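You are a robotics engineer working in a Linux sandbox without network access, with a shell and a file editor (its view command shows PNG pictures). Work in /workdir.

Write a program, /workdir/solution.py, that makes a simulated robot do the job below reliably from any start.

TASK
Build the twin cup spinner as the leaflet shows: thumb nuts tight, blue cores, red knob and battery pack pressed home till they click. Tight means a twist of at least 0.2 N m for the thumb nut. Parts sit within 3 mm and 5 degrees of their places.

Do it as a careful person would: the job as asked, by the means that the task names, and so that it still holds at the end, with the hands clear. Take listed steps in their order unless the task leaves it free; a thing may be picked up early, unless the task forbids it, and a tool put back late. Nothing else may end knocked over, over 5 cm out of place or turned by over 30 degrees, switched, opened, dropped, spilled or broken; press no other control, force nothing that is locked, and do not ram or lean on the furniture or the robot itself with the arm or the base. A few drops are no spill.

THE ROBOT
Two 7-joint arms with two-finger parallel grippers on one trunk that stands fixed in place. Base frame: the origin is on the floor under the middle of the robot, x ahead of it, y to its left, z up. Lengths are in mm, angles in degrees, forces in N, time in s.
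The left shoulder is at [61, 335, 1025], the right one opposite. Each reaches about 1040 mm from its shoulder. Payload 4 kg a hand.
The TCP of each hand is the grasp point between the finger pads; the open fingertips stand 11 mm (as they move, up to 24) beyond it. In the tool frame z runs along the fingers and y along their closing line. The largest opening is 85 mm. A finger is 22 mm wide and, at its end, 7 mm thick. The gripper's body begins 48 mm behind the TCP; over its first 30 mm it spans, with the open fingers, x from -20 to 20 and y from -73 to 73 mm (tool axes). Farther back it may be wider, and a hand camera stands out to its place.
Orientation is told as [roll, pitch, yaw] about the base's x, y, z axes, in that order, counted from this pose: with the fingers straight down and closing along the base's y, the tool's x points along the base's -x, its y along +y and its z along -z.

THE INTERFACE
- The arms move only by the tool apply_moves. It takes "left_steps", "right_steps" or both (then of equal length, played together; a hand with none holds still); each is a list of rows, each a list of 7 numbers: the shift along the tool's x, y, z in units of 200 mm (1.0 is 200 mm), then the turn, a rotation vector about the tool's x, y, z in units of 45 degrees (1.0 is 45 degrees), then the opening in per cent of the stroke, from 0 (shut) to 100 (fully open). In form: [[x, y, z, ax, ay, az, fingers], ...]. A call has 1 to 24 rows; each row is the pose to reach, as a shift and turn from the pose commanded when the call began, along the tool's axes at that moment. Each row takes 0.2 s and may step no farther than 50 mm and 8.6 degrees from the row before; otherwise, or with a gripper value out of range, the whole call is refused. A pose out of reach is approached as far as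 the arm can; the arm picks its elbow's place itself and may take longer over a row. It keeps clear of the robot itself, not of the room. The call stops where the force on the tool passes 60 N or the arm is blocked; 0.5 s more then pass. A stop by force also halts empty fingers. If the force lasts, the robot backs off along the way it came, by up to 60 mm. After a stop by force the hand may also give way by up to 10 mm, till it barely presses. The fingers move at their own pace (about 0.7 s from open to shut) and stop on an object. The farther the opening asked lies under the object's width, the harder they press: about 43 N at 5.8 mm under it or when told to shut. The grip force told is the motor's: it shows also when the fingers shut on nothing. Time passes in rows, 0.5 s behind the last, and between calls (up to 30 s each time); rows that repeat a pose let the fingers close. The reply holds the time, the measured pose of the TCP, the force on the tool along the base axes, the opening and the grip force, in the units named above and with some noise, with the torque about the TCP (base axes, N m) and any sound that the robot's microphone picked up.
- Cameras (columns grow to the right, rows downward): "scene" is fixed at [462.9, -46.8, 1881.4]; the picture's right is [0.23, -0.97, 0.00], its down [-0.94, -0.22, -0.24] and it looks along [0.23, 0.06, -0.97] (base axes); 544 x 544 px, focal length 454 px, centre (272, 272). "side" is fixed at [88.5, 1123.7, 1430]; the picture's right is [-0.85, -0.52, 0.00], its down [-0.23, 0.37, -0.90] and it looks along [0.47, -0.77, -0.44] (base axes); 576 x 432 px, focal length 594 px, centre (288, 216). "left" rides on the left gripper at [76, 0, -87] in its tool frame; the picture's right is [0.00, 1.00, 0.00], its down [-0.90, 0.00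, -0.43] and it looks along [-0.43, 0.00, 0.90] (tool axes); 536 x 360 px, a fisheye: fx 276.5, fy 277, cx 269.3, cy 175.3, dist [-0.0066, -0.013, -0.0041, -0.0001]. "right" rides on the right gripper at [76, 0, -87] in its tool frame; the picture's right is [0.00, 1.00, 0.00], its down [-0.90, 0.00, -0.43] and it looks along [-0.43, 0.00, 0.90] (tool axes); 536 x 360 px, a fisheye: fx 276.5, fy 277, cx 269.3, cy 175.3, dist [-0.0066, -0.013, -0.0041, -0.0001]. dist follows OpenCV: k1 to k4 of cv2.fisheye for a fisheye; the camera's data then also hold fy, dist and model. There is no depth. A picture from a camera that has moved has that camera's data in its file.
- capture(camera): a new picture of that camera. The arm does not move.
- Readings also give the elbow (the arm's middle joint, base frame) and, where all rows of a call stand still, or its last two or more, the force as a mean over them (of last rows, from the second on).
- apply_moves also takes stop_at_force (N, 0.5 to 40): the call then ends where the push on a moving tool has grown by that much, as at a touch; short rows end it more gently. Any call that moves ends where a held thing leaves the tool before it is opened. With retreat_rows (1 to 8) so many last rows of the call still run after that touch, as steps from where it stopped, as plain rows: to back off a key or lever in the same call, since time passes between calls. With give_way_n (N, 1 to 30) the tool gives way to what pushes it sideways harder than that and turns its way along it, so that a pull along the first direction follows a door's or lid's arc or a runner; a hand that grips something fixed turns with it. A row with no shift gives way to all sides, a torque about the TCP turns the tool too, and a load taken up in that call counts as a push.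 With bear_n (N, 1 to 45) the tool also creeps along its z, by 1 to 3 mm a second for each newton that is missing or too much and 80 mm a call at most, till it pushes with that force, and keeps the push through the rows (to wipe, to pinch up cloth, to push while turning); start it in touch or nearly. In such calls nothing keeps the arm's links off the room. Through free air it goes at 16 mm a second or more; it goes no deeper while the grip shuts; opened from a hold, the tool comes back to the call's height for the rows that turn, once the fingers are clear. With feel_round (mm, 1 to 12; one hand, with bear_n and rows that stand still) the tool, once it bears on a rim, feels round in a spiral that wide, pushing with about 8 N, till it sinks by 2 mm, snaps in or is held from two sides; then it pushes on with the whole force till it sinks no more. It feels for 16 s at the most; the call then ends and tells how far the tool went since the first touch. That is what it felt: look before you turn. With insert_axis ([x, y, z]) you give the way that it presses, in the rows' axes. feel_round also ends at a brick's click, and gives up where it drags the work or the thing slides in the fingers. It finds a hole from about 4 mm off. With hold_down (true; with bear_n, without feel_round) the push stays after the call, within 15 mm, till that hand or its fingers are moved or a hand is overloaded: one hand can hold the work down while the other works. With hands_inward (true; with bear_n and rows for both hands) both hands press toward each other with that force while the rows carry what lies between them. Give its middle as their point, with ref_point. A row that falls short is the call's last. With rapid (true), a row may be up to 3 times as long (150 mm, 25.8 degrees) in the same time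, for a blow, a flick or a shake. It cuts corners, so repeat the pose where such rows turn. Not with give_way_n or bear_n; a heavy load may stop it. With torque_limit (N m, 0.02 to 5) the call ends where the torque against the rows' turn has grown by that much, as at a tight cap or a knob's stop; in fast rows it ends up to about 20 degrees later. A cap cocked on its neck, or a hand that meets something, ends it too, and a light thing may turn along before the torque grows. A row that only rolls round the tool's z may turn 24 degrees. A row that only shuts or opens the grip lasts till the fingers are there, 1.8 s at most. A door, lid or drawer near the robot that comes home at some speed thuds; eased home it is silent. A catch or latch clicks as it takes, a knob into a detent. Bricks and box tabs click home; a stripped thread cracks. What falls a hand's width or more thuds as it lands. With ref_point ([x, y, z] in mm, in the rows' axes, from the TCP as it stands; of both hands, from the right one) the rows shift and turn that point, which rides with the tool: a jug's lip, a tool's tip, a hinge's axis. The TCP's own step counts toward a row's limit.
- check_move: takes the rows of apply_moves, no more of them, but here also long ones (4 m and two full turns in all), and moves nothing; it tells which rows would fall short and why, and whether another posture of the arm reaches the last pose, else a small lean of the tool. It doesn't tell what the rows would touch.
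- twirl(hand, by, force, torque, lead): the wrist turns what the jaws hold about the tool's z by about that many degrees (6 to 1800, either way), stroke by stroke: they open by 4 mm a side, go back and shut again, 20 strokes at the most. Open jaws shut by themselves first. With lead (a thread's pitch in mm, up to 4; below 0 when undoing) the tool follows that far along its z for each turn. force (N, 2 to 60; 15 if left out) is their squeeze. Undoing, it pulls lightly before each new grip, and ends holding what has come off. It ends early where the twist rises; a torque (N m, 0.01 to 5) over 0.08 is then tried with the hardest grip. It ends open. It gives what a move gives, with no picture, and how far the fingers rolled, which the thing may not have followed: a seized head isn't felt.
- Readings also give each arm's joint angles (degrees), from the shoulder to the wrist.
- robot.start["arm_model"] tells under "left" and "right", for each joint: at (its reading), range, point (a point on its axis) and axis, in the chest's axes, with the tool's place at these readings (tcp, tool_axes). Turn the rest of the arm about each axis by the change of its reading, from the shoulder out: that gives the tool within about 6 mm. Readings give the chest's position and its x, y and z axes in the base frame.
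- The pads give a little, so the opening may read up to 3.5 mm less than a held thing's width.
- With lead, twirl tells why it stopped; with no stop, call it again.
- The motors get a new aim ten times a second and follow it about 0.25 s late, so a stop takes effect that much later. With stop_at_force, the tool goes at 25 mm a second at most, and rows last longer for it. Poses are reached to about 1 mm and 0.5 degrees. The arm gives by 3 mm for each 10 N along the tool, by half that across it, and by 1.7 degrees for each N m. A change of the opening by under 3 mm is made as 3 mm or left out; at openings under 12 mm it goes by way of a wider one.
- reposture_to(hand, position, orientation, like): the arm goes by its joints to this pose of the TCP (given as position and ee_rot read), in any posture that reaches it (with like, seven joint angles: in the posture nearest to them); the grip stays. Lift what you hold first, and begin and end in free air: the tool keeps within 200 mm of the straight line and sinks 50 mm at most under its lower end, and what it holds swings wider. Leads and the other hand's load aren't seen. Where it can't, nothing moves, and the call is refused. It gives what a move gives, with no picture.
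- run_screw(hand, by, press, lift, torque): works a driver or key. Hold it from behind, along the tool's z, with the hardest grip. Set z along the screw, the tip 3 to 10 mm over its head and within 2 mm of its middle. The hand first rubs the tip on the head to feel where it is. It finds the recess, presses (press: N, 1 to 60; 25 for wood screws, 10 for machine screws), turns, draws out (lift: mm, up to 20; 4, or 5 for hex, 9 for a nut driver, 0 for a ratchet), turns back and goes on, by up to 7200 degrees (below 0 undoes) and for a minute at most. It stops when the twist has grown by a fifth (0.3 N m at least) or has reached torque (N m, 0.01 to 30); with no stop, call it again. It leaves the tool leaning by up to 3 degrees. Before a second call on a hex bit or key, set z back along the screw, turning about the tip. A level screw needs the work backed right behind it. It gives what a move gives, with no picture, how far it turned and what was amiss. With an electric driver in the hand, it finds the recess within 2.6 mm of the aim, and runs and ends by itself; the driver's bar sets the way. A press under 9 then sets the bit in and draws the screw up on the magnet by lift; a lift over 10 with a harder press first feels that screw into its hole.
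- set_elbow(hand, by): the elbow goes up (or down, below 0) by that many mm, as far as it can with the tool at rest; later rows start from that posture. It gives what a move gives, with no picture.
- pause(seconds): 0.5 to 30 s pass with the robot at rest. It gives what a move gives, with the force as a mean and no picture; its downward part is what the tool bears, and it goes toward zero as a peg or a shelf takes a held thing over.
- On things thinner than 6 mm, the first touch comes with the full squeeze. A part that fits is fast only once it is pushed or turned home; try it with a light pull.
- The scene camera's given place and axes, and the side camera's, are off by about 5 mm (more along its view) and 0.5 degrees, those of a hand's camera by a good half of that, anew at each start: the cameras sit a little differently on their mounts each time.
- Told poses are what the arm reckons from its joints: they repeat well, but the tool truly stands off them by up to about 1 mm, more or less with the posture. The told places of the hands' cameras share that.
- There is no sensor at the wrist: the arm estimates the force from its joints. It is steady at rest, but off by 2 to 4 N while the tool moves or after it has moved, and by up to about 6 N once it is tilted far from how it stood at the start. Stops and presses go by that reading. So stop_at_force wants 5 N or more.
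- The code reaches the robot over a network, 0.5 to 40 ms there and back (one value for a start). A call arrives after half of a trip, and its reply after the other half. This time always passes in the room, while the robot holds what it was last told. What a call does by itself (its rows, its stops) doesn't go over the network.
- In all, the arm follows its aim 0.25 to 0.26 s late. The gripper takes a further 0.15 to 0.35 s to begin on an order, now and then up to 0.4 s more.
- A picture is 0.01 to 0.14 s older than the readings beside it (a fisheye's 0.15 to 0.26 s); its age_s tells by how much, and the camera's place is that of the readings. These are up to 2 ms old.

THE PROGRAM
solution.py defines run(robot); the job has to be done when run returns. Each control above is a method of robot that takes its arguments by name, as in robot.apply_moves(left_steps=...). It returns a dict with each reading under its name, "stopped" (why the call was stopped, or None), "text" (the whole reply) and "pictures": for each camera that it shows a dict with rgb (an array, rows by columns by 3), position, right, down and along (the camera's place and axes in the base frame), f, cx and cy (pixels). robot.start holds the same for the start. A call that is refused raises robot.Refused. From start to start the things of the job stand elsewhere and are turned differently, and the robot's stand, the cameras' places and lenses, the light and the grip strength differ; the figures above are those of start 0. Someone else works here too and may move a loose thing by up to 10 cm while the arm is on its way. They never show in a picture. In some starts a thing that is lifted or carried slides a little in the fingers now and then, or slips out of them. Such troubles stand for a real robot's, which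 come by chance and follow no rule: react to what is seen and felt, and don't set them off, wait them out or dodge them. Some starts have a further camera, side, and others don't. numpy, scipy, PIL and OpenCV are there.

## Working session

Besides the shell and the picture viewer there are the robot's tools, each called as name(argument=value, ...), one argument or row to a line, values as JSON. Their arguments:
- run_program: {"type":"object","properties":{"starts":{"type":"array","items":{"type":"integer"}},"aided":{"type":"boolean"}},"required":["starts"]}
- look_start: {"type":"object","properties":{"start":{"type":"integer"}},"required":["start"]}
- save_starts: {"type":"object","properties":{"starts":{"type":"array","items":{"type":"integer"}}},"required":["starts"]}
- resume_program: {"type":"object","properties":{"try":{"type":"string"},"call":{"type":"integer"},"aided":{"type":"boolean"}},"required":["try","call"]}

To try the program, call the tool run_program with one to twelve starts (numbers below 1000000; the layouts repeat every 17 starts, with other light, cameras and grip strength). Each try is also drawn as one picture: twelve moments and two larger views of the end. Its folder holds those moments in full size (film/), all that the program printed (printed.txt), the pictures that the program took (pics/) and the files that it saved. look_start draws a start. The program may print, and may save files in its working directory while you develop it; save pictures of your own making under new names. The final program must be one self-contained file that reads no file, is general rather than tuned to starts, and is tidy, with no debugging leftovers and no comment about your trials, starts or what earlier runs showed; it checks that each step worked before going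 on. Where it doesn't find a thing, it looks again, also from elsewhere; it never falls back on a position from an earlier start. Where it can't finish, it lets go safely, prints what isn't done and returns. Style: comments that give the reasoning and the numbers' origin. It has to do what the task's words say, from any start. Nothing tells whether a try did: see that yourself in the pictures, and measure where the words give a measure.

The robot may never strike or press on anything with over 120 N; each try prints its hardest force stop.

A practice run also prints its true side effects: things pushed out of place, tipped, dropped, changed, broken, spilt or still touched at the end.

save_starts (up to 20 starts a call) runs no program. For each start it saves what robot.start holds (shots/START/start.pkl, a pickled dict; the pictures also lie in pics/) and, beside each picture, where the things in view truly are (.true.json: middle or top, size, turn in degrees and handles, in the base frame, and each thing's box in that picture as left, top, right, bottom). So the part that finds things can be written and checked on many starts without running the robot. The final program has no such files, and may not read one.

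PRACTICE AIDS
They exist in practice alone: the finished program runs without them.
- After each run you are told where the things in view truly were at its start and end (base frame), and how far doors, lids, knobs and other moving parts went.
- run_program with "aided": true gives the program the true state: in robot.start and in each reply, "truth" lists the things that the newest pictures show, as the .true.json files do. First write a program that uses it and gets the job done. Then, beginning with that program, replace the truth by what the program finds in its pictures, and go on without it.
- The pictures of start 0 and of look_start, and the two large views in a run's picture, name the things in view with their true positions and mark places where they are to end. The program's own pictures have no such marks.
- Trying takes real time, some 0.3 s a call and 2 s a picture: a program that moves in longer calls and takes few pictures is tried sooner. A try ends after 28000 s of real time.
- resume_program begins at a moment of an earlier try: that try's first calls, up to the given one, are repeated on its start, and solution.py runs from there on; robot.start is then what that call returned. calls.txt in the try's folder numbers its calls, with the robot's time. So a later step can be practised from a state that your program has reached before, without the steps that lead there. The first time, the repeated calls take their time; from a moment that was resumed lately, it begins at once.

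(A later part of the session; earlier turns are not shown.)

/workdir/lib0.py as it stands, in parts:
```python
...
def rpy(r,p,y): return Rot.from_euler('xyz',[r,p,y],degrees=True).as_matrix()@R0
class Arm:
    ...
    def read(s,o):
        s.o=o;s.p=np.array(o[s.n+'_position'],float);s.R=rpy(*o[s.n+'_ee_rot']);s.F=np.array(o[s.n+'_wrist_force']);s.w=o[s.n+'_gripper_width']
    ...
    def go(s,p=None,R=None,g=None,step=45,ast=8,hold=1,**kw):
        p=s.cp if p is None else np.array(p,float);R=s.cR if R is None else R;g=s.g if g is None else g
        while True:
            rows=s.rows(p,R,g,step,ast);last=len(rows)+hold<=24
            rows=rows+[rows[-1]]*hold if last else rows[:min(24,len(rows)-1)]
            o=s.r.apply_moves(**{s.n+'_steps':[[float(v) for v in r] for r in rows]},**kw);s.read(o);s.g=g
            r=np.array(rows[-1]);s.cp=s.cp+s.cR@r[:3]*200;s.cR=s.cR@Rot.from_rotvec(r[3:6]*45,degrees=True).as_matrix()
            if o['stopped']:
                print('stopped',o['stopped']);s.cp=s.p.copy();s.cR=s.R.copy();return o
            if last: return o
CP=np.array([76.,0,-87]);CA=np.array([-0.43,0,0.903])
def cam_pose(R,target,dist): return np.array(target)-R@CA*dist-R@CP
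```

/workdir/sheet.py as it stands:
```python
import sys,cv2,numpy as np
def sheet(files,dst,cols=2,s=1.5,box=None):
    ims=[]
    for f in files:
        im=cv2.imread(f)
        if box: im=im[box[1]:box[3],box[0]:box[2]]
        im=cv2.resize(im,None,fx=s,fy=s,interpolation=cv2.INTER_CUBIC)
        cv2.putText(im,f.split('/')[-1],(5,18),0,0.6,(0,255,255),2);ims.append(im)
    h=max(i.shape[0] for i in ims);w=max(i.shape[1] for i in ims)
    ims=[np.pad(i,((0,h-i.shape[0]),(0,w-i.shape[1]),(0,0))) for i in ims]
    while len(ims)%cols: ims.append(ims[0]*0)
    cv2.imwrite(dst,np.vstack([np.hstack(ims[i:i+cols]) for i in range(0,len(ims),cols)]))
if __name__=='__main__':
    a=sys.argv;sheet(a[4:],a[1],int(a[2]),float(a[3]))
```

View /workdir/v/a.png

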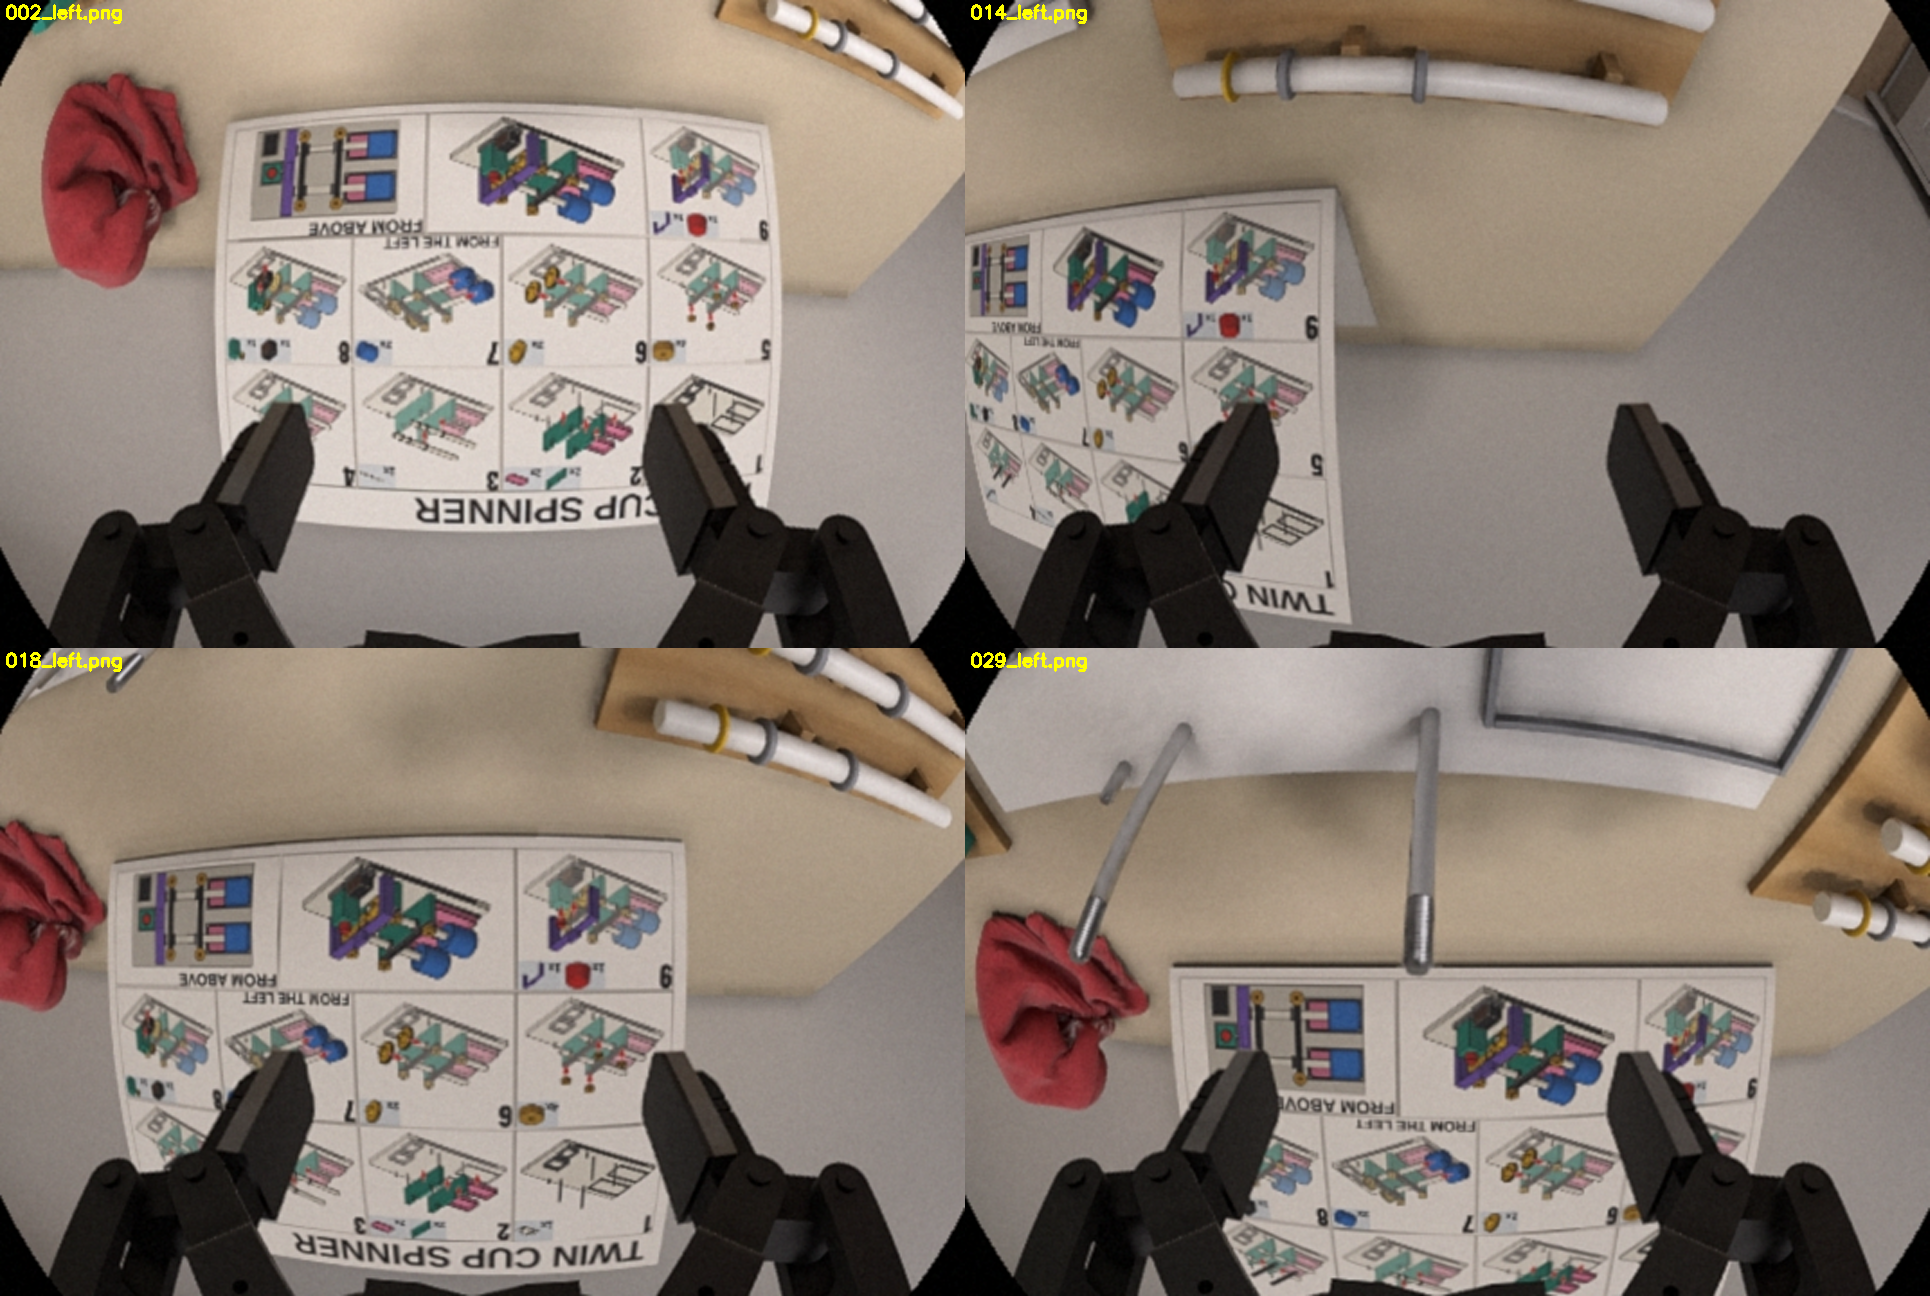

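```bash
cd /workdir; python3 - <<'E'
s=open('lib0.py').read()
s=s.replace("            if last: return o","            if np.linalg.norm(s.cp-s.p)>5:\n                print('short',s.cp,s.p);s.cp=s.p.copy();s.cR=s.R.copy();return o\n            if last: return o")
s+="def rz(a): return Rot.from_euler('z',a,degrees=True).as_matrix()\n"
open('lib0.py','w').write(s)
E
cat lib0.py > solution.py; cat >> solution.py <<'E'
def run(robot):
    L=Arm(robot,'left');Rr=Arm(robot,'right')
    c=np.array([1050,105,877.]);up=np.array([148,11,260.])/299;lf=np.array([-0.068,0.998,0])
    L.go([600,200,1080],rpy(0,0,0)@rz(-90));L.go([600,200,1080],rpy(0,0,0)@rz(-179))
    R=rpy(0,-75,4)@rz(-180)
    o=L.go(cam_pose(R,c+up*60,250),R)
    print(o['text'])
    for v in (70,-10,-85):
        for u in (140,50,-50,-140):
            L.go(cam_pose(R,c+up*(v-25)+lf*u,160),R);print(v,u,L.p,L.cp)
            robot.capture(camera='left')
        L.go(L.cp+[-20,0,30])
    L.go([700,300,1080],rpy(0,0,0)@rz(-179))
E
```

```text
(no output)
```

run_program(
  starts=[0],
)

```text
start 0: the program ran to its end; ended at 42 s after 31 calls; force stops 0; side effects: none; picture: runs/004_start0/film.png
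truly, at the start (base frame, mm): spinner base middle [718.0, 40.0, 790.0], turned -89.0 degrees; pink drip pan middle [645.0, 444.0, 757.0], turned -92.0 degrees; bearing block middle [752.0, -177.0, 778.0], turned -90.0 degrees; clamp bar middle [752.0, -277.0, 762.0], turned -90.0 degrees; white arbor middle [798.0, 374.0, 771.0], turned -111.0 degrees; yellow gear middle [617.0, -184.0, 796.0], turned 92.0 degrees; pink drip pan middle [641.0, 314.0, 757.0], turned -92.0 degrees; bearing block middle [752.0, -227.0, 778.0], turned -90.0 degrees; clamp bar middle [752.0, -324.0, 762.0], turned -90.0 degrees; white arbor middle [853.0, 372.0, 771.0], turned -111.0 degrees; yellow gear middle [617.0, -249.0, 796.0], turned 92.0 degrees; spinner motor middle [617.0, -361.0, 791.0], turned -90.0 degrees; gear guard middle [754.0, -382.0, 801.0], turned -90.0 degrees; blue cup core middle [725.0, 437.0, 792.0], turned 114.0 degrees; blue cup core middle [721.0, 317.0, 792.0], turned 112.0 degrees; thumb nut middle [581.0, 471.0, 755.0], turned -92.0 degrees
truly, at the end (base frame, mm): spinner base middle [721.0, 32.0, 790.0], turned -88.0 degrees; pink drip pan middle [645.0, 444.0, 757.0], turned -92.0 degrees; bearing block middle [752.0, -177.0, 778.0], turned -90.0 degrees; clamp bar middle [752.0, -277.0, 762.0], turned -90.0 degrees; white arbor middle [798.0, 374.0, 771.0], turned -111.0 degrees; yellow gear middle [617.0, -184.0, 796.0], turned 92.0 degrees; pink drip pan middle [641.0, 314.0, 757.0], turned -92.0 degrees; bearing block middle [752.0, -227.0, 778.0], turned -90.0 degrees; clamp bar middle [752.0, -324.0, 762.0], turned -90.0 degrees; white arbor middle [853.0, 372.0, 771.0], turned -111.0 degrees; yellow gear middle [617.0, -249.0, 796.0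], turned 92.0 degrees; spinner motor middle [617.0, -361.0, 791.0], turned -90.0 degrees; gear guard middle [754.0, -382.0, 801.0], turned -90.0 degrees; blue cup core middle [725.0, 437.0, 792.0], turned 114.0 degrees; blue cup core middle [721.0, 317.0, 792.0], turned 112.0 degrees; thumb nut middle [581.0, 471.0, 755.0], turned -92.0 degrees
time: 9.2
left_position: [954.1, 98.1, 995.1]
left_ee_rot: [-0.6, 75.0, -176.6]
left_wrist_force: [-1.3, 2.0, -1.5]
left_wrist_torque: [0.1, -0.11, -0.43]
left_gripper_width: 85.1
left_grasp_force: 0.0
left_joint angles: [43.7, 70.3, 57.1, 58.1, -8.6, 0.1, -46.2]
left_elbow: [354.0, 61.1, 1161.0]
right_position: [414.2, -200.2, 1094.0]
right_ee_rot: [0.0, -0.1, -0.1]
right_wrist_force: [-0.7, -0.2, 0.0]
right_wrist_torque: [-0.11, -0.07, -0.04]
right_gripper_width: 85.1
right_grasp_force: 0.1
right_joint angles: [-30.3, 21.5, -72.0, 86.4, 20.5, 86.8, 138.3]
right_elbow: [183.0, -413.7, 1418.2]
left joints allow a turn about the tool's z of: [360.0, -290.0]
chest position: [0.1, -0.2, 1024.5]
chest axes: [[1.0, -0.0001, 0.0], [0.0001, 1.0, 0.0], [0.0, 0.0, 1.0]]
70 140 [1005.1  242.4  923.9] [1005.50912064  242.37254917  924.05268755]
70 50 [1011.4  151.8  923.8] [1011.62912064  152.55254917  924.05268755]
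70 -50 [1018.1   52.9  924.2] [1018.42912064   52.75254917  924.05268755]
short [1024.54912064  -37.06745083  924.05268755] [1018.9   27.9  924.3]
70 -140 [1018.9   27.9  924.3] [1018.9   27.9  924.3]
-10 140 [966.6 238.  854.1] [965.91045843 239.42940536 854.48747015]
-10 50 [972.3 149.7 853.7] [972.03045843 149.60940536 854.48747015]
-10 -50 [978.6  49.2 853.7] [978.83045843  49.80940536 854.48747015]
short [984.95045843 -40.01059464 854.48747015] [982.7 -29.9 855. ]
-10 -140 [982.7 -29.9 855. ] [982.7 -29.9 855. ]
-85 140 [928.4 236.8 788.6] [928.78671261 236.67020804 789.27007885]
-85 50 [935.6 147.9 790.2] [934.90671261 146.85020804 789.27007885]
stopped stopped in row 2 (left hand): the arm was blocked; the commanded pose is now the measured one
-85 -50 [937.  137.  790.3] [937.  137.  790.3]
stopped stopped in row 2 (left hand): the arm was blocked; the commanded pose is now the measured one
-85 -140 [942.5 131.6 792.2] [942.5 131.6 792.2]
```

```bash
cd /workdir; P=runs/004_start0/pics; F=($(ls $P/*left.png)); echo ${F[@]}; python3 sheet.py v/a.png 2 1.8 ${F[@]:1:4};  python3 sheet.py v/b.png 2 1.8 ${F[@]:5:4}; python3 sheet.py v/c.png 2 1.8 ${F[@]:9:2}
```

```text
runs/004_start0/pics/000_left.png runs/004_start0/pics/006_left.png runs/004_start0/pics/009_left.png runs/004_start0/pics/011_left.png runs/004_start0/pics/013_left.png runs/004_start0/pics/017_left.png runs/004_start0/pics/019_left.png runs/004_start0/pics/021_left.png runs/004_start0/pics/024_left.png runs/004_start0/pics/027_left.png runs/004_start0/pics/030_left.png runs/004_start0/pics/032_left.png runs/004_start0/pics/034_left.png
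```

View /workdir/v/a.png

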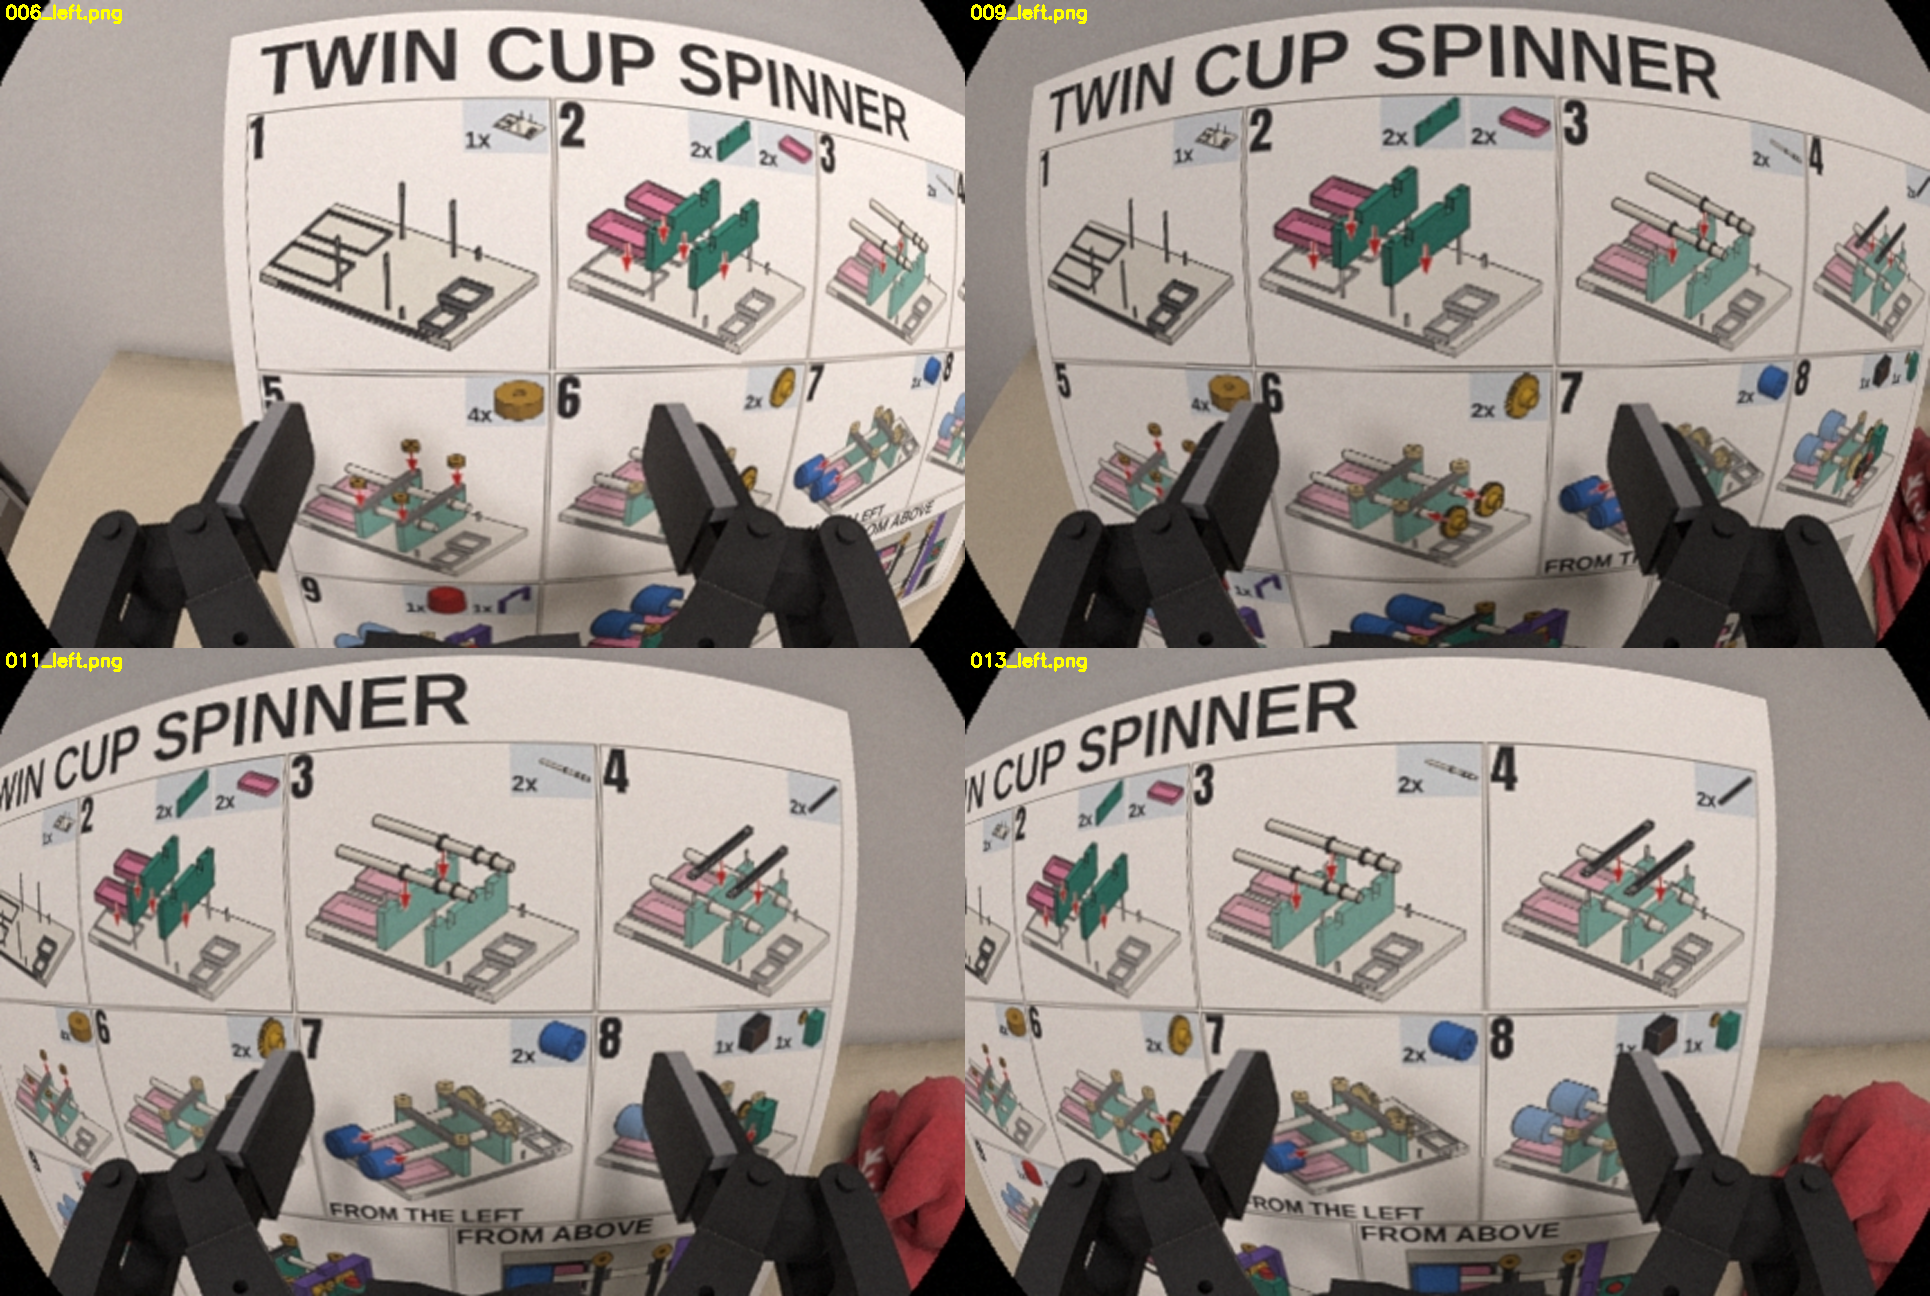

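View /workdir/v/b.png

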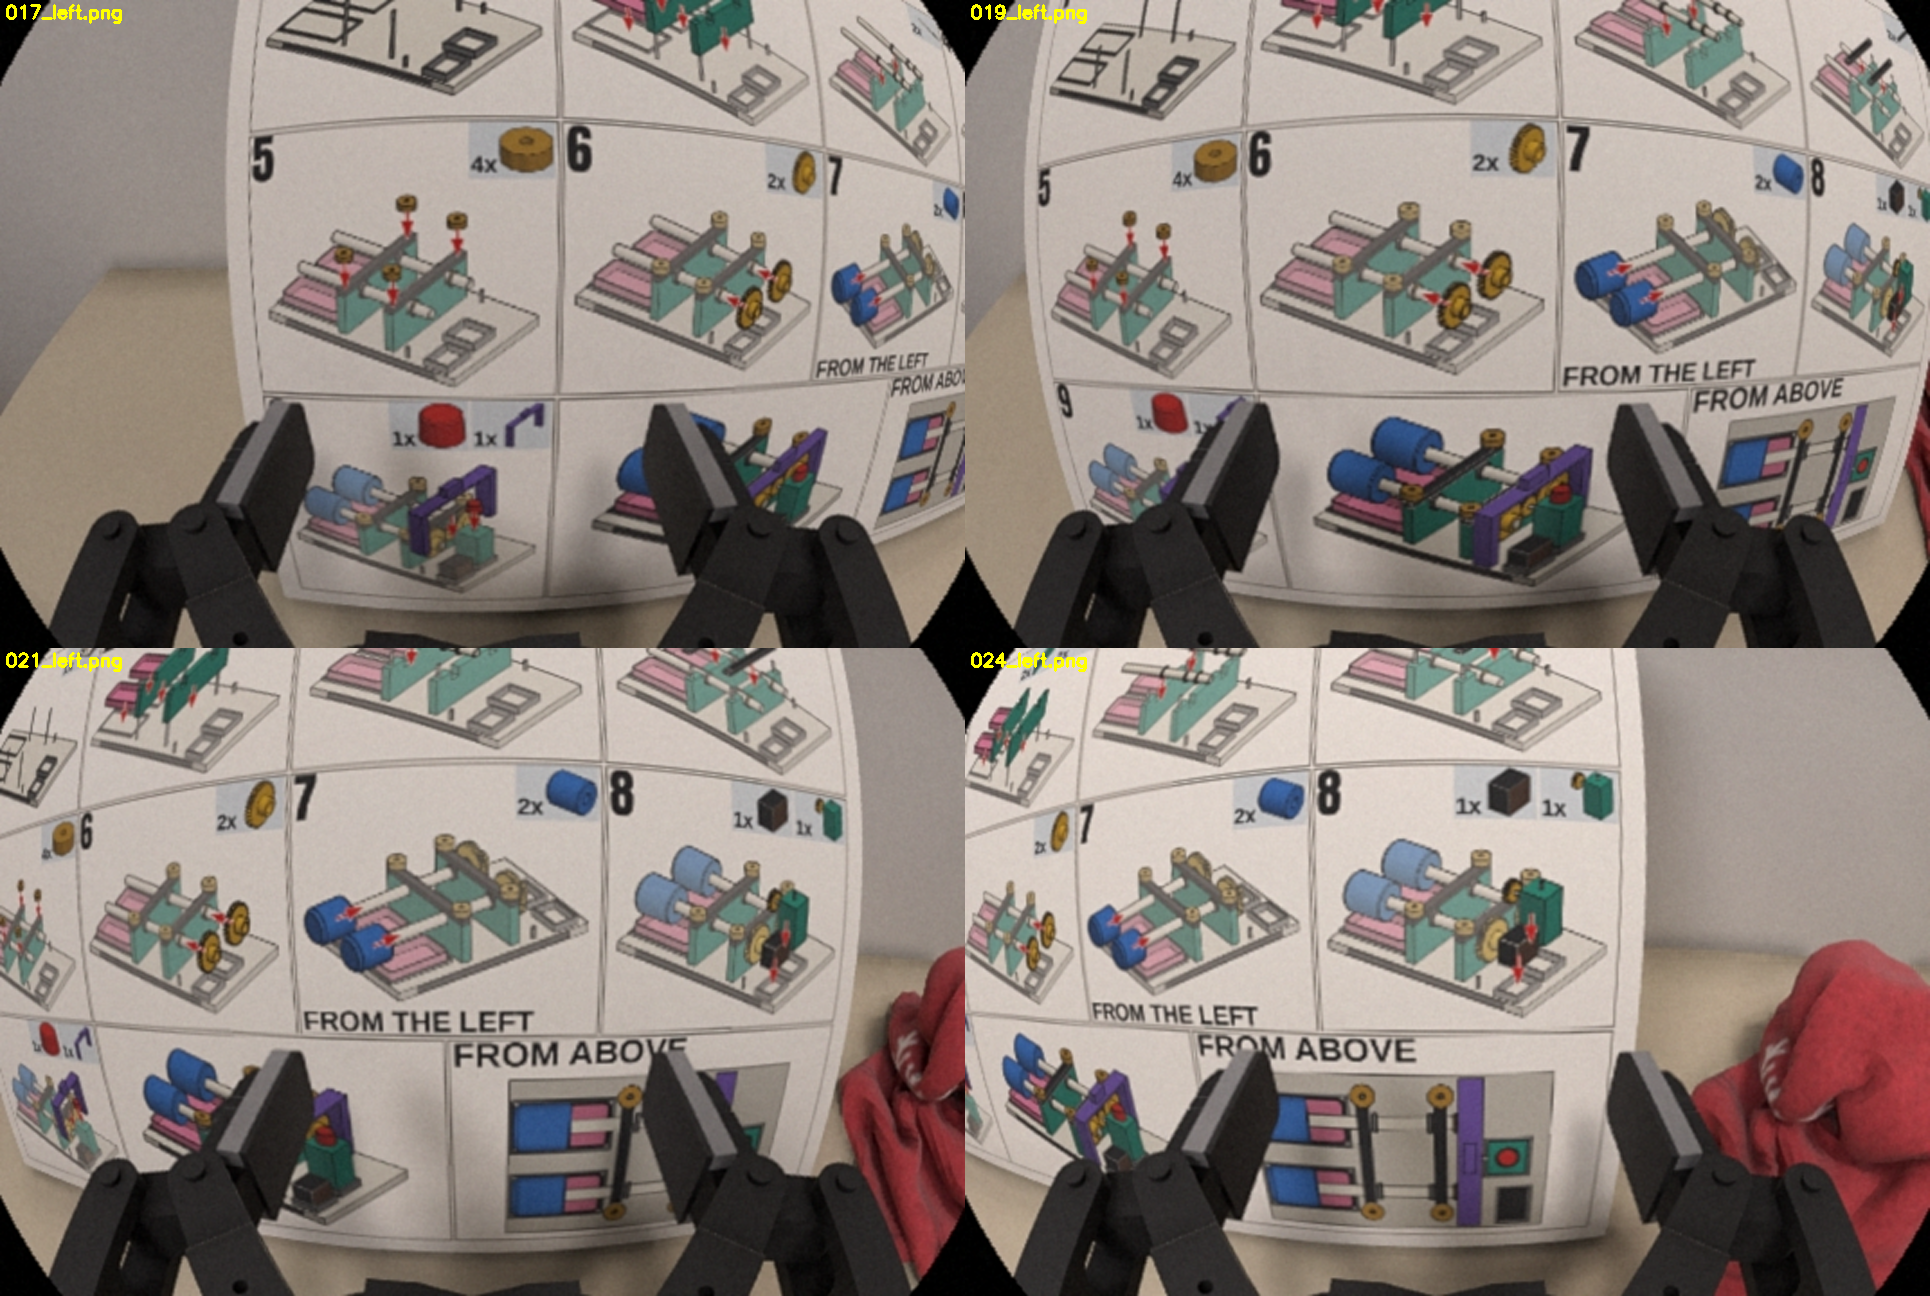

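View /workdir/v/c.png

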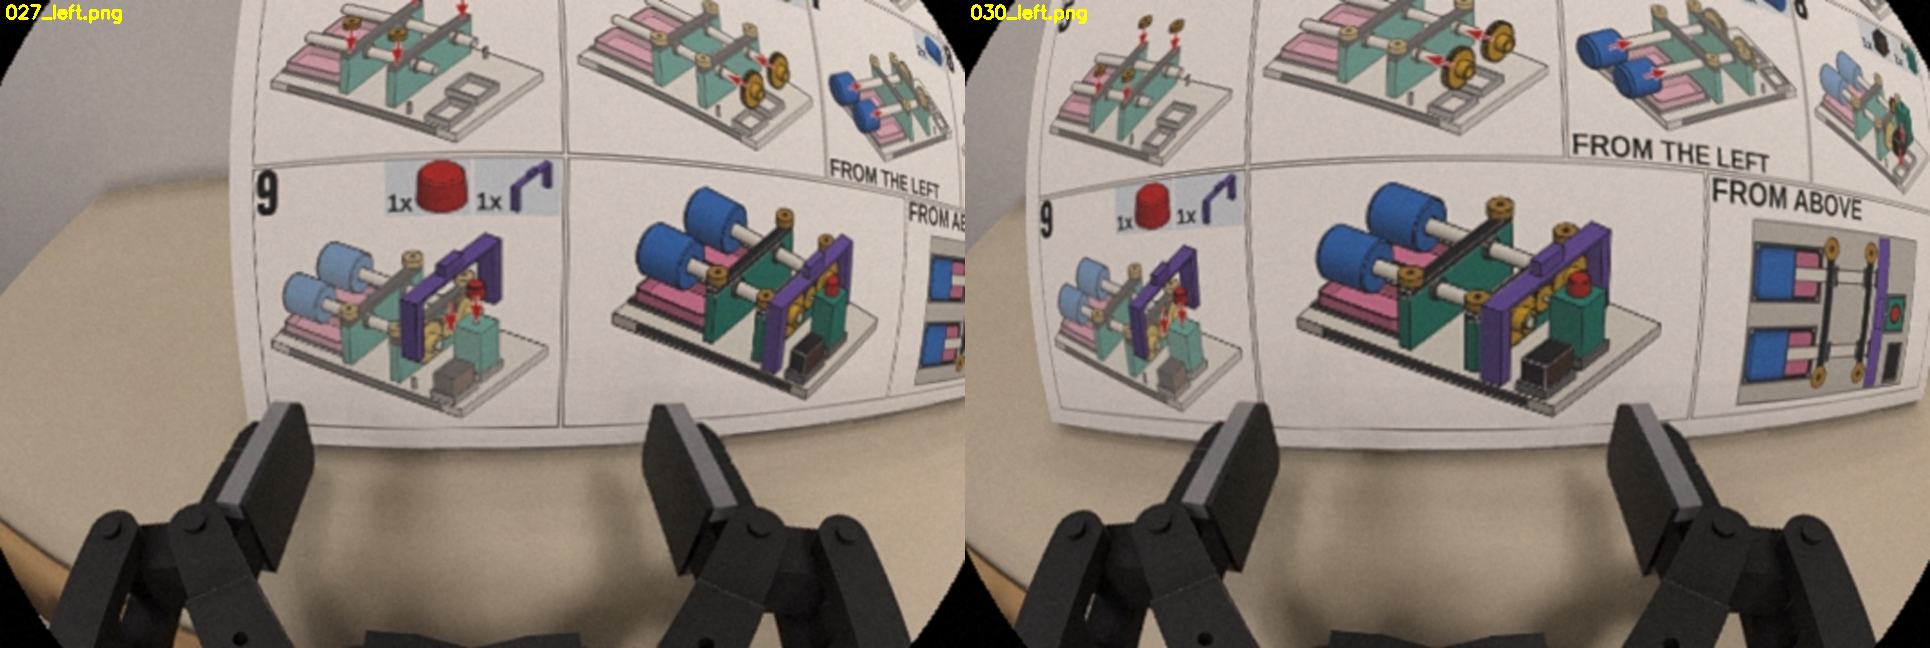

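```bash
cd /workdir; cat lib0.py > solution.py; cat >> solution.py <<'E'
def run(robot):
    L=Arm(robot,'left');Rr=Arm(robot,'right')
    def look(A,tag,t,a,dist,pitch=0):
        R=rpy(0,0,0)@rz(a)@Rot.from_euler('y',pitch,degrees=True).as_matrix()
        p=cam_pose(R,t,dist)-0
        hi=max(A.cp[2],p[2],930)
        A.go([A.cp[0],A.cp[1],hi])
        if np.linalg.norm(Rot.from_matrix(A.cR.T@R).as_rotvec(degrees=True))>100:
            A.go(R=rpy(0,0,0)@rz((a+A.a)/2))
        A.go([p[0],p[1],hi],R);A.go(p,R,hold=2);A.a=a
        o=robot.capture(camera=A.n);n[0]+=1
        pickle.dump((o['pictures'][A.n],A.p,A.R),open(f'{n[0]:02d}_{tag}.pkl','wb'))
        print(tag,a,A.p,A.o[A.n+'_joint angles'],[l for l in A.o['text'].split('\n') if 'allow' in l])
    n=[0];L.a=0;Rr.a=0
    L.go([450,350,1050])
    A=Rr
    look(A,'base',[718,40,750],0,290)
    look(A,'basem',[700,-80,750],0,215)
    look(A,'basem',[700,-80,750],-90,215)
    look(A,'basem',[700,-80,750],-180,215)
    look(A,'base',[718,40,750],-90,290)
    look(A,'block',[752,-200,790],-90,190)
    look(A,'block',[752,-200,790],0,190)
    look(A,'bar',[752,-300,765],0,210)
    look(A,'guard',[752,-382,810],-90,190)
    look(A,'guard',[752,-382,800],-90,200,-35)
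    look(A,'gear',[617,-215,796],-90,170)
    look(A,'gear',[617,-215,796],0,170)
    look(A,'gear',[617,-215,796],0,170,-40)
    look(A,'motor',[617,-361,800],0,170)
    look(A,'motor',[617,-361,800],0,190,-40)
    look(A,'motor',[600,-361,790],-90,180)
    look(A,'knob',[555,-200,760],0,150)
    look(A,'knob',[555,-200,760],0,150,-40)
    look(A,'bat',[555,-350,770],0,170,-40)
    A.go([A.cp[0],A.cp[1],1000]);A.go([450,-350,1050],rpy(0,0,0))
    A=L
    look(A,'base',[718,40,750],0,290)
    look(A,'basep',[718,130,750],0,215)
    look(A,'base',[718,40,790],0,280,-40)
    look(A,'pan',[641,314,757],0,170)
    look(A,'nut',[575,370,757],0,140)
    look(A,'nut',[575,370,757],0,150,-40)
    look(A,'core',[721,317,792],0,170)
    look(A,'core',[721,317,792],-90,170,-40)
    look(A,'core',[721,317,792],-270,190,-40)
    look(A,'arbor',[800,374,771],-180,190)
    look(A,'arbor',[800,374,771],0,190)
    look(A,'arbor',[800,280,771],-90,160,-40)
    A.go([A.cp[0],A.cp[1],1000])
E
```

```text
(no output)
```

run_program(
  starts=[0],
)

```text
start 0: the program ran to its end; ended at 140 s after 131 calls; force stops 0; side effects: none; picture: runs/005_start0/film.png
truly, at the start (base frame, mm): spinner base middle [718.0, 40.0, 790.0], turned -89.0 degrees; pink drip pan middle [645.0, 444.0, 757.0], turned -92.0 degrees; bearing block middle [752.0, -177.0, 778.0], turned -90.0 degrees; clamp bar middle [752.0, -277.0, 762.0], turned -90.0 degrees; white arbor middle [798.0, 374.0, 771.0], turned -111.0 degrees; yellow gear middle [617.0, -184.0, 796.0], turned 92.0 degrees; pink drip pan middle [641.0, 314.0, 757.0], turned -92.0 degrees; bearing block middle [752.0, -227.0, 778.0], turned -90.0 degrees; clamp bar middle [752.0, -324.0, 762.0], turned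 -90.0 degrees; white arbor middle [853.0, 372.0, 771.0], turned -111.0 degrees; yellow gear middle [617.0, -249.0, 796.0], turned 92.0 degrees; spinner motor middle [617.0, -361.0, 791.0], turned -90.0 degrees; gear guard middle [754.0, -382.0, 801.0], turned -90.0 degrees; blue cup core middle [725.0, 437.0, 792.0], turned 114.0 degrees; blue cup core middle [721.0, 317.0, 792.0], turned 112.0 degrees; thumb nut middle [581.0, 471.0, 755.0], turned -92.0 degrees
truly, at the end (base frame, mm): spinner base middle [718.0, 40.0, 790.0], turned -89.0 degrees; pink drip pan middle [645.0, 444.0, 757.0], turned -92.0 degrees; bearing block middle [752.0, -177.0, 778.0], turned -90.0 degrees; clamp bar middle [752.0, -277.0, 762.0], turned -90.0 degrees; white arbor middle [798.0, 374.0, 771.0], turned -111.0 degrees; yellow gear middle [617.0, -184.0, 796.0], turned 92.0 degrees; pink drip pan middle [641.0, 314.0, 757.0], turned -92.0 degrees; bearing block middle [752.0, -227.0, 778.0], turned -90.0 degrees; clamp bar middle [752.0, -324.0, 762.0], turned -90.0 degrees; white arbor middle [853.0, 372.0, 771.0], turned -111.0 degrees; yellow gear middle [617.0, -249.0, 796.0], turned 92.0 degrees; spinner motor middle [617.0, -361.0, 791.0], turned -90.0 degrees; gear guard middle [754.0, -382.0, 801.0], turned -90.0 degrees; blue cup core middle [725.0, 437.0, 792.0], turned 114.0 degrees; blue cup core middle [721.0, 317.0, 792.0], turned 112.0 degrees; thumb nut middle [581.0, 471.0, 755.0], turned -92.0 degrees
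arm on something outside); the commanded pose is now the measured one
bat 0 [ 515.4 -349.1  867.7] [-50.9, 47.6, -69.7, 138.8, 125.1, 48.6, 70.0] ["right joints allow a turn about the tool's z of: [280.0, -160.0]"]
short [ 669.3   40.  1050. ] [ 655.1   57.4 1050.4]
base 0 [669.5  40.4 924.4] [19.3, 61.0, -25.7, 31.6, 22.2, 90.0, 147.5] ["left joints allow a turn about the tool's z of: [30.0, -340.0]"]
basep 0 [701.8 130.  856.7] [9.7, 62.5, -25.5, 41.4, 22.8, 79.4, 153.5] ["left joints allow a turn about the tool's z of: [30.0, -350.0]"]
base 0 [577.   40.9 888.3] [54.2, 34.6, 17.6, 108.3, 65.3, 17.2, 77.8] ["left joints allow a turn about the tool's z of: [100.0, -360.0]"]
pan 0 [644.8 313.6 822.9] [-17.6, 56.0, -40.3, 72.0, 36.4, 64.5, 154.8] ["left joints allow a turn about the tool's z of: [30.0, -360.0]"]
nut 0 [591.5 369.9 796. ] [-26.1, 52.8, -39.4, 86.0, 38.0, 55.0, 155.8] ["left joints allow a turn about the tool's z of: [30.0, -360.0]"]
nut 0 [553.8 370.  801.3] [13.0, 41.7, 28.8, 135.7, 31.9, -40.7, 149.4] ["left joints allow a turn about the tool's z of: [100.0, -360.0]"]
core 0 [724.4 317.3 858. ] [-12.8, 65.6, -48.0, 44.1, 43.1, 82.7, 161.2] ["left joints allow a turn about the tool's z of: [20.0, -360.0]"]
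core -90 [721.4 276.8 843.8] [16.8, 73.5, -18.4, 30.2, 53.5, 96.4, 62.3] ["left joints allow a turn about the tool's z of: [110.0, -240.0]"]
short [721.         375.72700148 930.        ] [718.9 277.2 928.4]
short [721.         375.72700148 853.12048918] [718.4 278.7 928.1]
core -270 [718.4 278.7 928.1] [18.1, 77.4, -19.1, 1.2, 52.9, 114.1, 65.6] ["left joints allow a turn about the tool's z of: [110.0, -240.0]"]
short [805.7 374.  930. ] [718.4 279.6 930.4]
short [805.7  374.   855.57] [718.9 281.8 928.3]
arbor -180 [718.9 281.8 928.3] [17.4, 77.1, -19.5, 1.3, 52.4, 114.0, 63.5] ["left joints allow a turn about the tool's z of: [110.0, -230.0]"]
short [794.3 374.  930. ] [764.6 339.  929.4]
short [794.3  374.   855.57] [775.  353.  899.5]
arbor 0 [775.  353.  899.5] [-2.7, 74.9, -35.3, 3.3, 34.5, 101.7, 160.5] ["left joints allow a turn about the tool's z of: [10.0, -330.0]"]
short [775. 353. 930.] [773.1 353.1 909.9]
short [800.         248.56808819 930.        ] [788.7 288.8 922.1]
short [800.         248.56808819 819.66030538] [788.2 282.9 905.4]
arbor -90 [788.2 282.9 905.4] [15.1, 77.2, -12.2, 2.5, 41.1, 100.0, 102.9] ["left joints allow a turn about the tool's z of: [70.0, -270.0]"]
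short [ 788.2  282.9 1000. ] [786.  282.9 926.2]
```

```bash
cd /workdir; cut -c1-220 runs/005_start0/printed.txt | head -36; ls runs/005_start0 | tr '\n' ' '; python3 - <<'E'
import pickle,glob,cv2,os
os.makedirs('ex',exist_ok=True)
for f in sorted(glob.glob('runs/005_start0/**/*.pkl',recursive=True)):
    c,p,R=pickle.load(open(f,'rb'));cv2.imwrite('ex/'+os.path.basename(f)[:-3]+'png',c['rgb'][:,:,::-1])
E
python3 sheet.py v/a.png 2 1.8 ex/01* ex/02* ex/03* ex/04* ;python3 sheet.py v/b.png 2 1.8 ex/06* ex/07* ex/08* ex/10*
```

```text
short [ 669.3   40.  1093.9] [ 605.8  -18.7 1093.9]
short [669.3   40.   924.87] [658.5  30.3 949.9]
base 0 [658.5  30.3 949.9] [30.9, 71.8, -44.8, 1.0, 44.7, 107.2, 148.3] ["right joints allow a turn about the tool's z of: [320.0, -20.0]"]
basem 0 [684.3 -80.  857.1] [8.8, 66.5, -47.6, 41.5, 43.0, 83.4, 141.6] ["right joints allow a turn about the tool's z of: [340.0, -30.0]"]
short [700.   -96.45 930.  ] [690.3 -86.3 929.5]
short [700.    -96.45  857.145] [689.5 -86.8 928.9]
basem -90 [689.5 -86.8 928.9] [8.6, 75.9, -102.0, 31.2, 92.8, 107.9, 175.4] ["right joints allow a turn about the tool's z of: [350.0, 0.0]"]
short [716.45 -80.   930.  ] [688.5 -87.  929.6]
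short [716.45  -80.    857.145] [687.8 -88.  929.3]
basem -180 [687.8 -88.  929.3] [7.7, 75.9, -102.1, 33.3, 92.4, 107.7, 175.6] ["right joints allow a turn about the tool's z of: [350.0, 0.0]"]
short [718.   -8.7 930. ] [688.  -87.9 929.4]
short [718.    -8.7  924.87] [687.9 -87.9 929.3]
base -90 [687.9 -87.9 929.3] [7.8, 75.8, -102.0, 33.2, 92.4, 107.7, 175.6] ["right joints allow a turn about the tool's z of: [350.0, 0.0]"]
short [ 752.  -205.7  930. ] [687.9 -87.9 929.4]
short [ 752.   -205.7   874.57] [687.1 -88.9 929.6]
block -90 [687.1 -88.9 929.6] [6.8, 75.9, -102.2, 35.2, 92.2, 107.3, 175.1] ["right joints allow a turn about the tool's z of: [350.0, 0.0]"]
block 0 [ 745.9 -200.7  872.9] [1.1, 79.7, -98.5, 24.4, 93.1, 103.0, 154.2] ["right joints allow a turn about the tool's z of: [330.0, -20.0]"]
bar 0 [ 737.  -300.4  866.1] [-12.1, 81.1, -100.4, 36.7, 92.8, 103.6, 154.7] ["right joints allow a turn about the tool's z of: [330.0, -20.0]"]
short [ 752.  -387.7  930. ] [ 738.  -316.3  927.8]
short [ 752.   -387.7   894.57] [ 737.2 -316.3  927.4]
guard -90 [ 737.2 -316.3  927.4] [-10.8, 75.8, -101.5, 29.8, 92.7, 107.7, 175.1] ["right joints allow a turn about the tool's z of: [350.0, 0.0]"]
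short [ 752.         -443.87827489  930.        ] [ 737.1 -316.5  930.3]
short [ 752.         -443.87827489  870.93686698] [ 735.  -322.9  927.4]
guard -90 [ 735.  -322.9  927.4] [-13.9, 78.6, -111.3, 36.3, 99.8, 109.2, 175.1] ["right joints allow a turn about the tool's z of: [350.0, 0.0]"]
short [ 617.  -212.1  930. ] [ 733.1 -322.4  929.5]
short [ 617.   -212.1   862.51] [ 731.  -320.9  928.1]
gear -90 [ 731.  -320.9  928.1] [-15.0, 77.2, -106.2, 38.0, 94.1, 107.4, 175.2] ["right joints allow a turn about the tool's z of: [350.0, 0.0]"]
gear 0 [ 619.7 -215.1  862.7] [-18.8, 72.3, -85.8, 72.5, 71.7, 91.2, 126.8] ["right joints allow a turn about the tool's z of: [360.0, -50.0]"]
gear 0 [ 576.3 -215.3  848.9] [-26.5, 67.5, -79.8, 125.3, 117.8, 76.6, 73.3] ["right joints allow a turn about the tool's z of: [270.0, -190.0]"]
motor 0 [ 620.2 -361.   866.3] [-34.6, 69.8, -83.1, 75.3, 68.8, 88.6, 140.8] ["right joints allow a turn about the tool's z of: [360.0, -30.0]"]
stopped stopped in row 3 (right hand): the arm was blocked (upper arm on something outside); the commanded pose is now the measured one
stopped stopped in row 2 (right hand): the arm was blocked (upper arm on something outside); the commanded pose is now the measured one
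motor 0 [ 601.6 -343.3  921.6] [-40.8, 62.6, -88.7, 89.4, 71.0, 81.3, 133.3] ["right joints allow a turn about the tool's z of: [360.0, -40.0]"]
stopped stopped in row 5 (right hand): the arm was blocked (upper arm on something outside); the commanded pose is now the measured one
stopped stopped in row 3 (right hand): the arm was blocked (upper arm on something outside); the commanded pose is now the measured one
motor -90 [ 601.6 -336.2  928.9] [-38.8, 64.1, -90.6, 85.1, 69.5, 86.1, 173.3] ["right joints allow a turn about the tool's z of: [360.0, 0.0]"]
01_base.pkl 02_basem.pkl 03_basem.pkl 04_basem.pkl 05_base.pkl 06_block.pkl 07_block.pkl 08_bar.pkl 09_guard.pkl 10_guard.pkl 11_gear.pkl 12_gear.pkl 13_gear.pkl 14_motor.pkl 15_motor.pkl 16_motor.pkl 17_knob.pkl 18_knob.pkl 19_bat.pkl 20_base.pkl 21_basep.pkl 22_base.pkl 23_pan.pkl 24_nut.pkl 25_nut.pkl 26_core.pkl 27_core.pkl 28_core.pkl 29_arbor.pkl 30_arbor.pkl 31_arbor.pkl calls.txt film film.png pics printed.txt solution.py 
```

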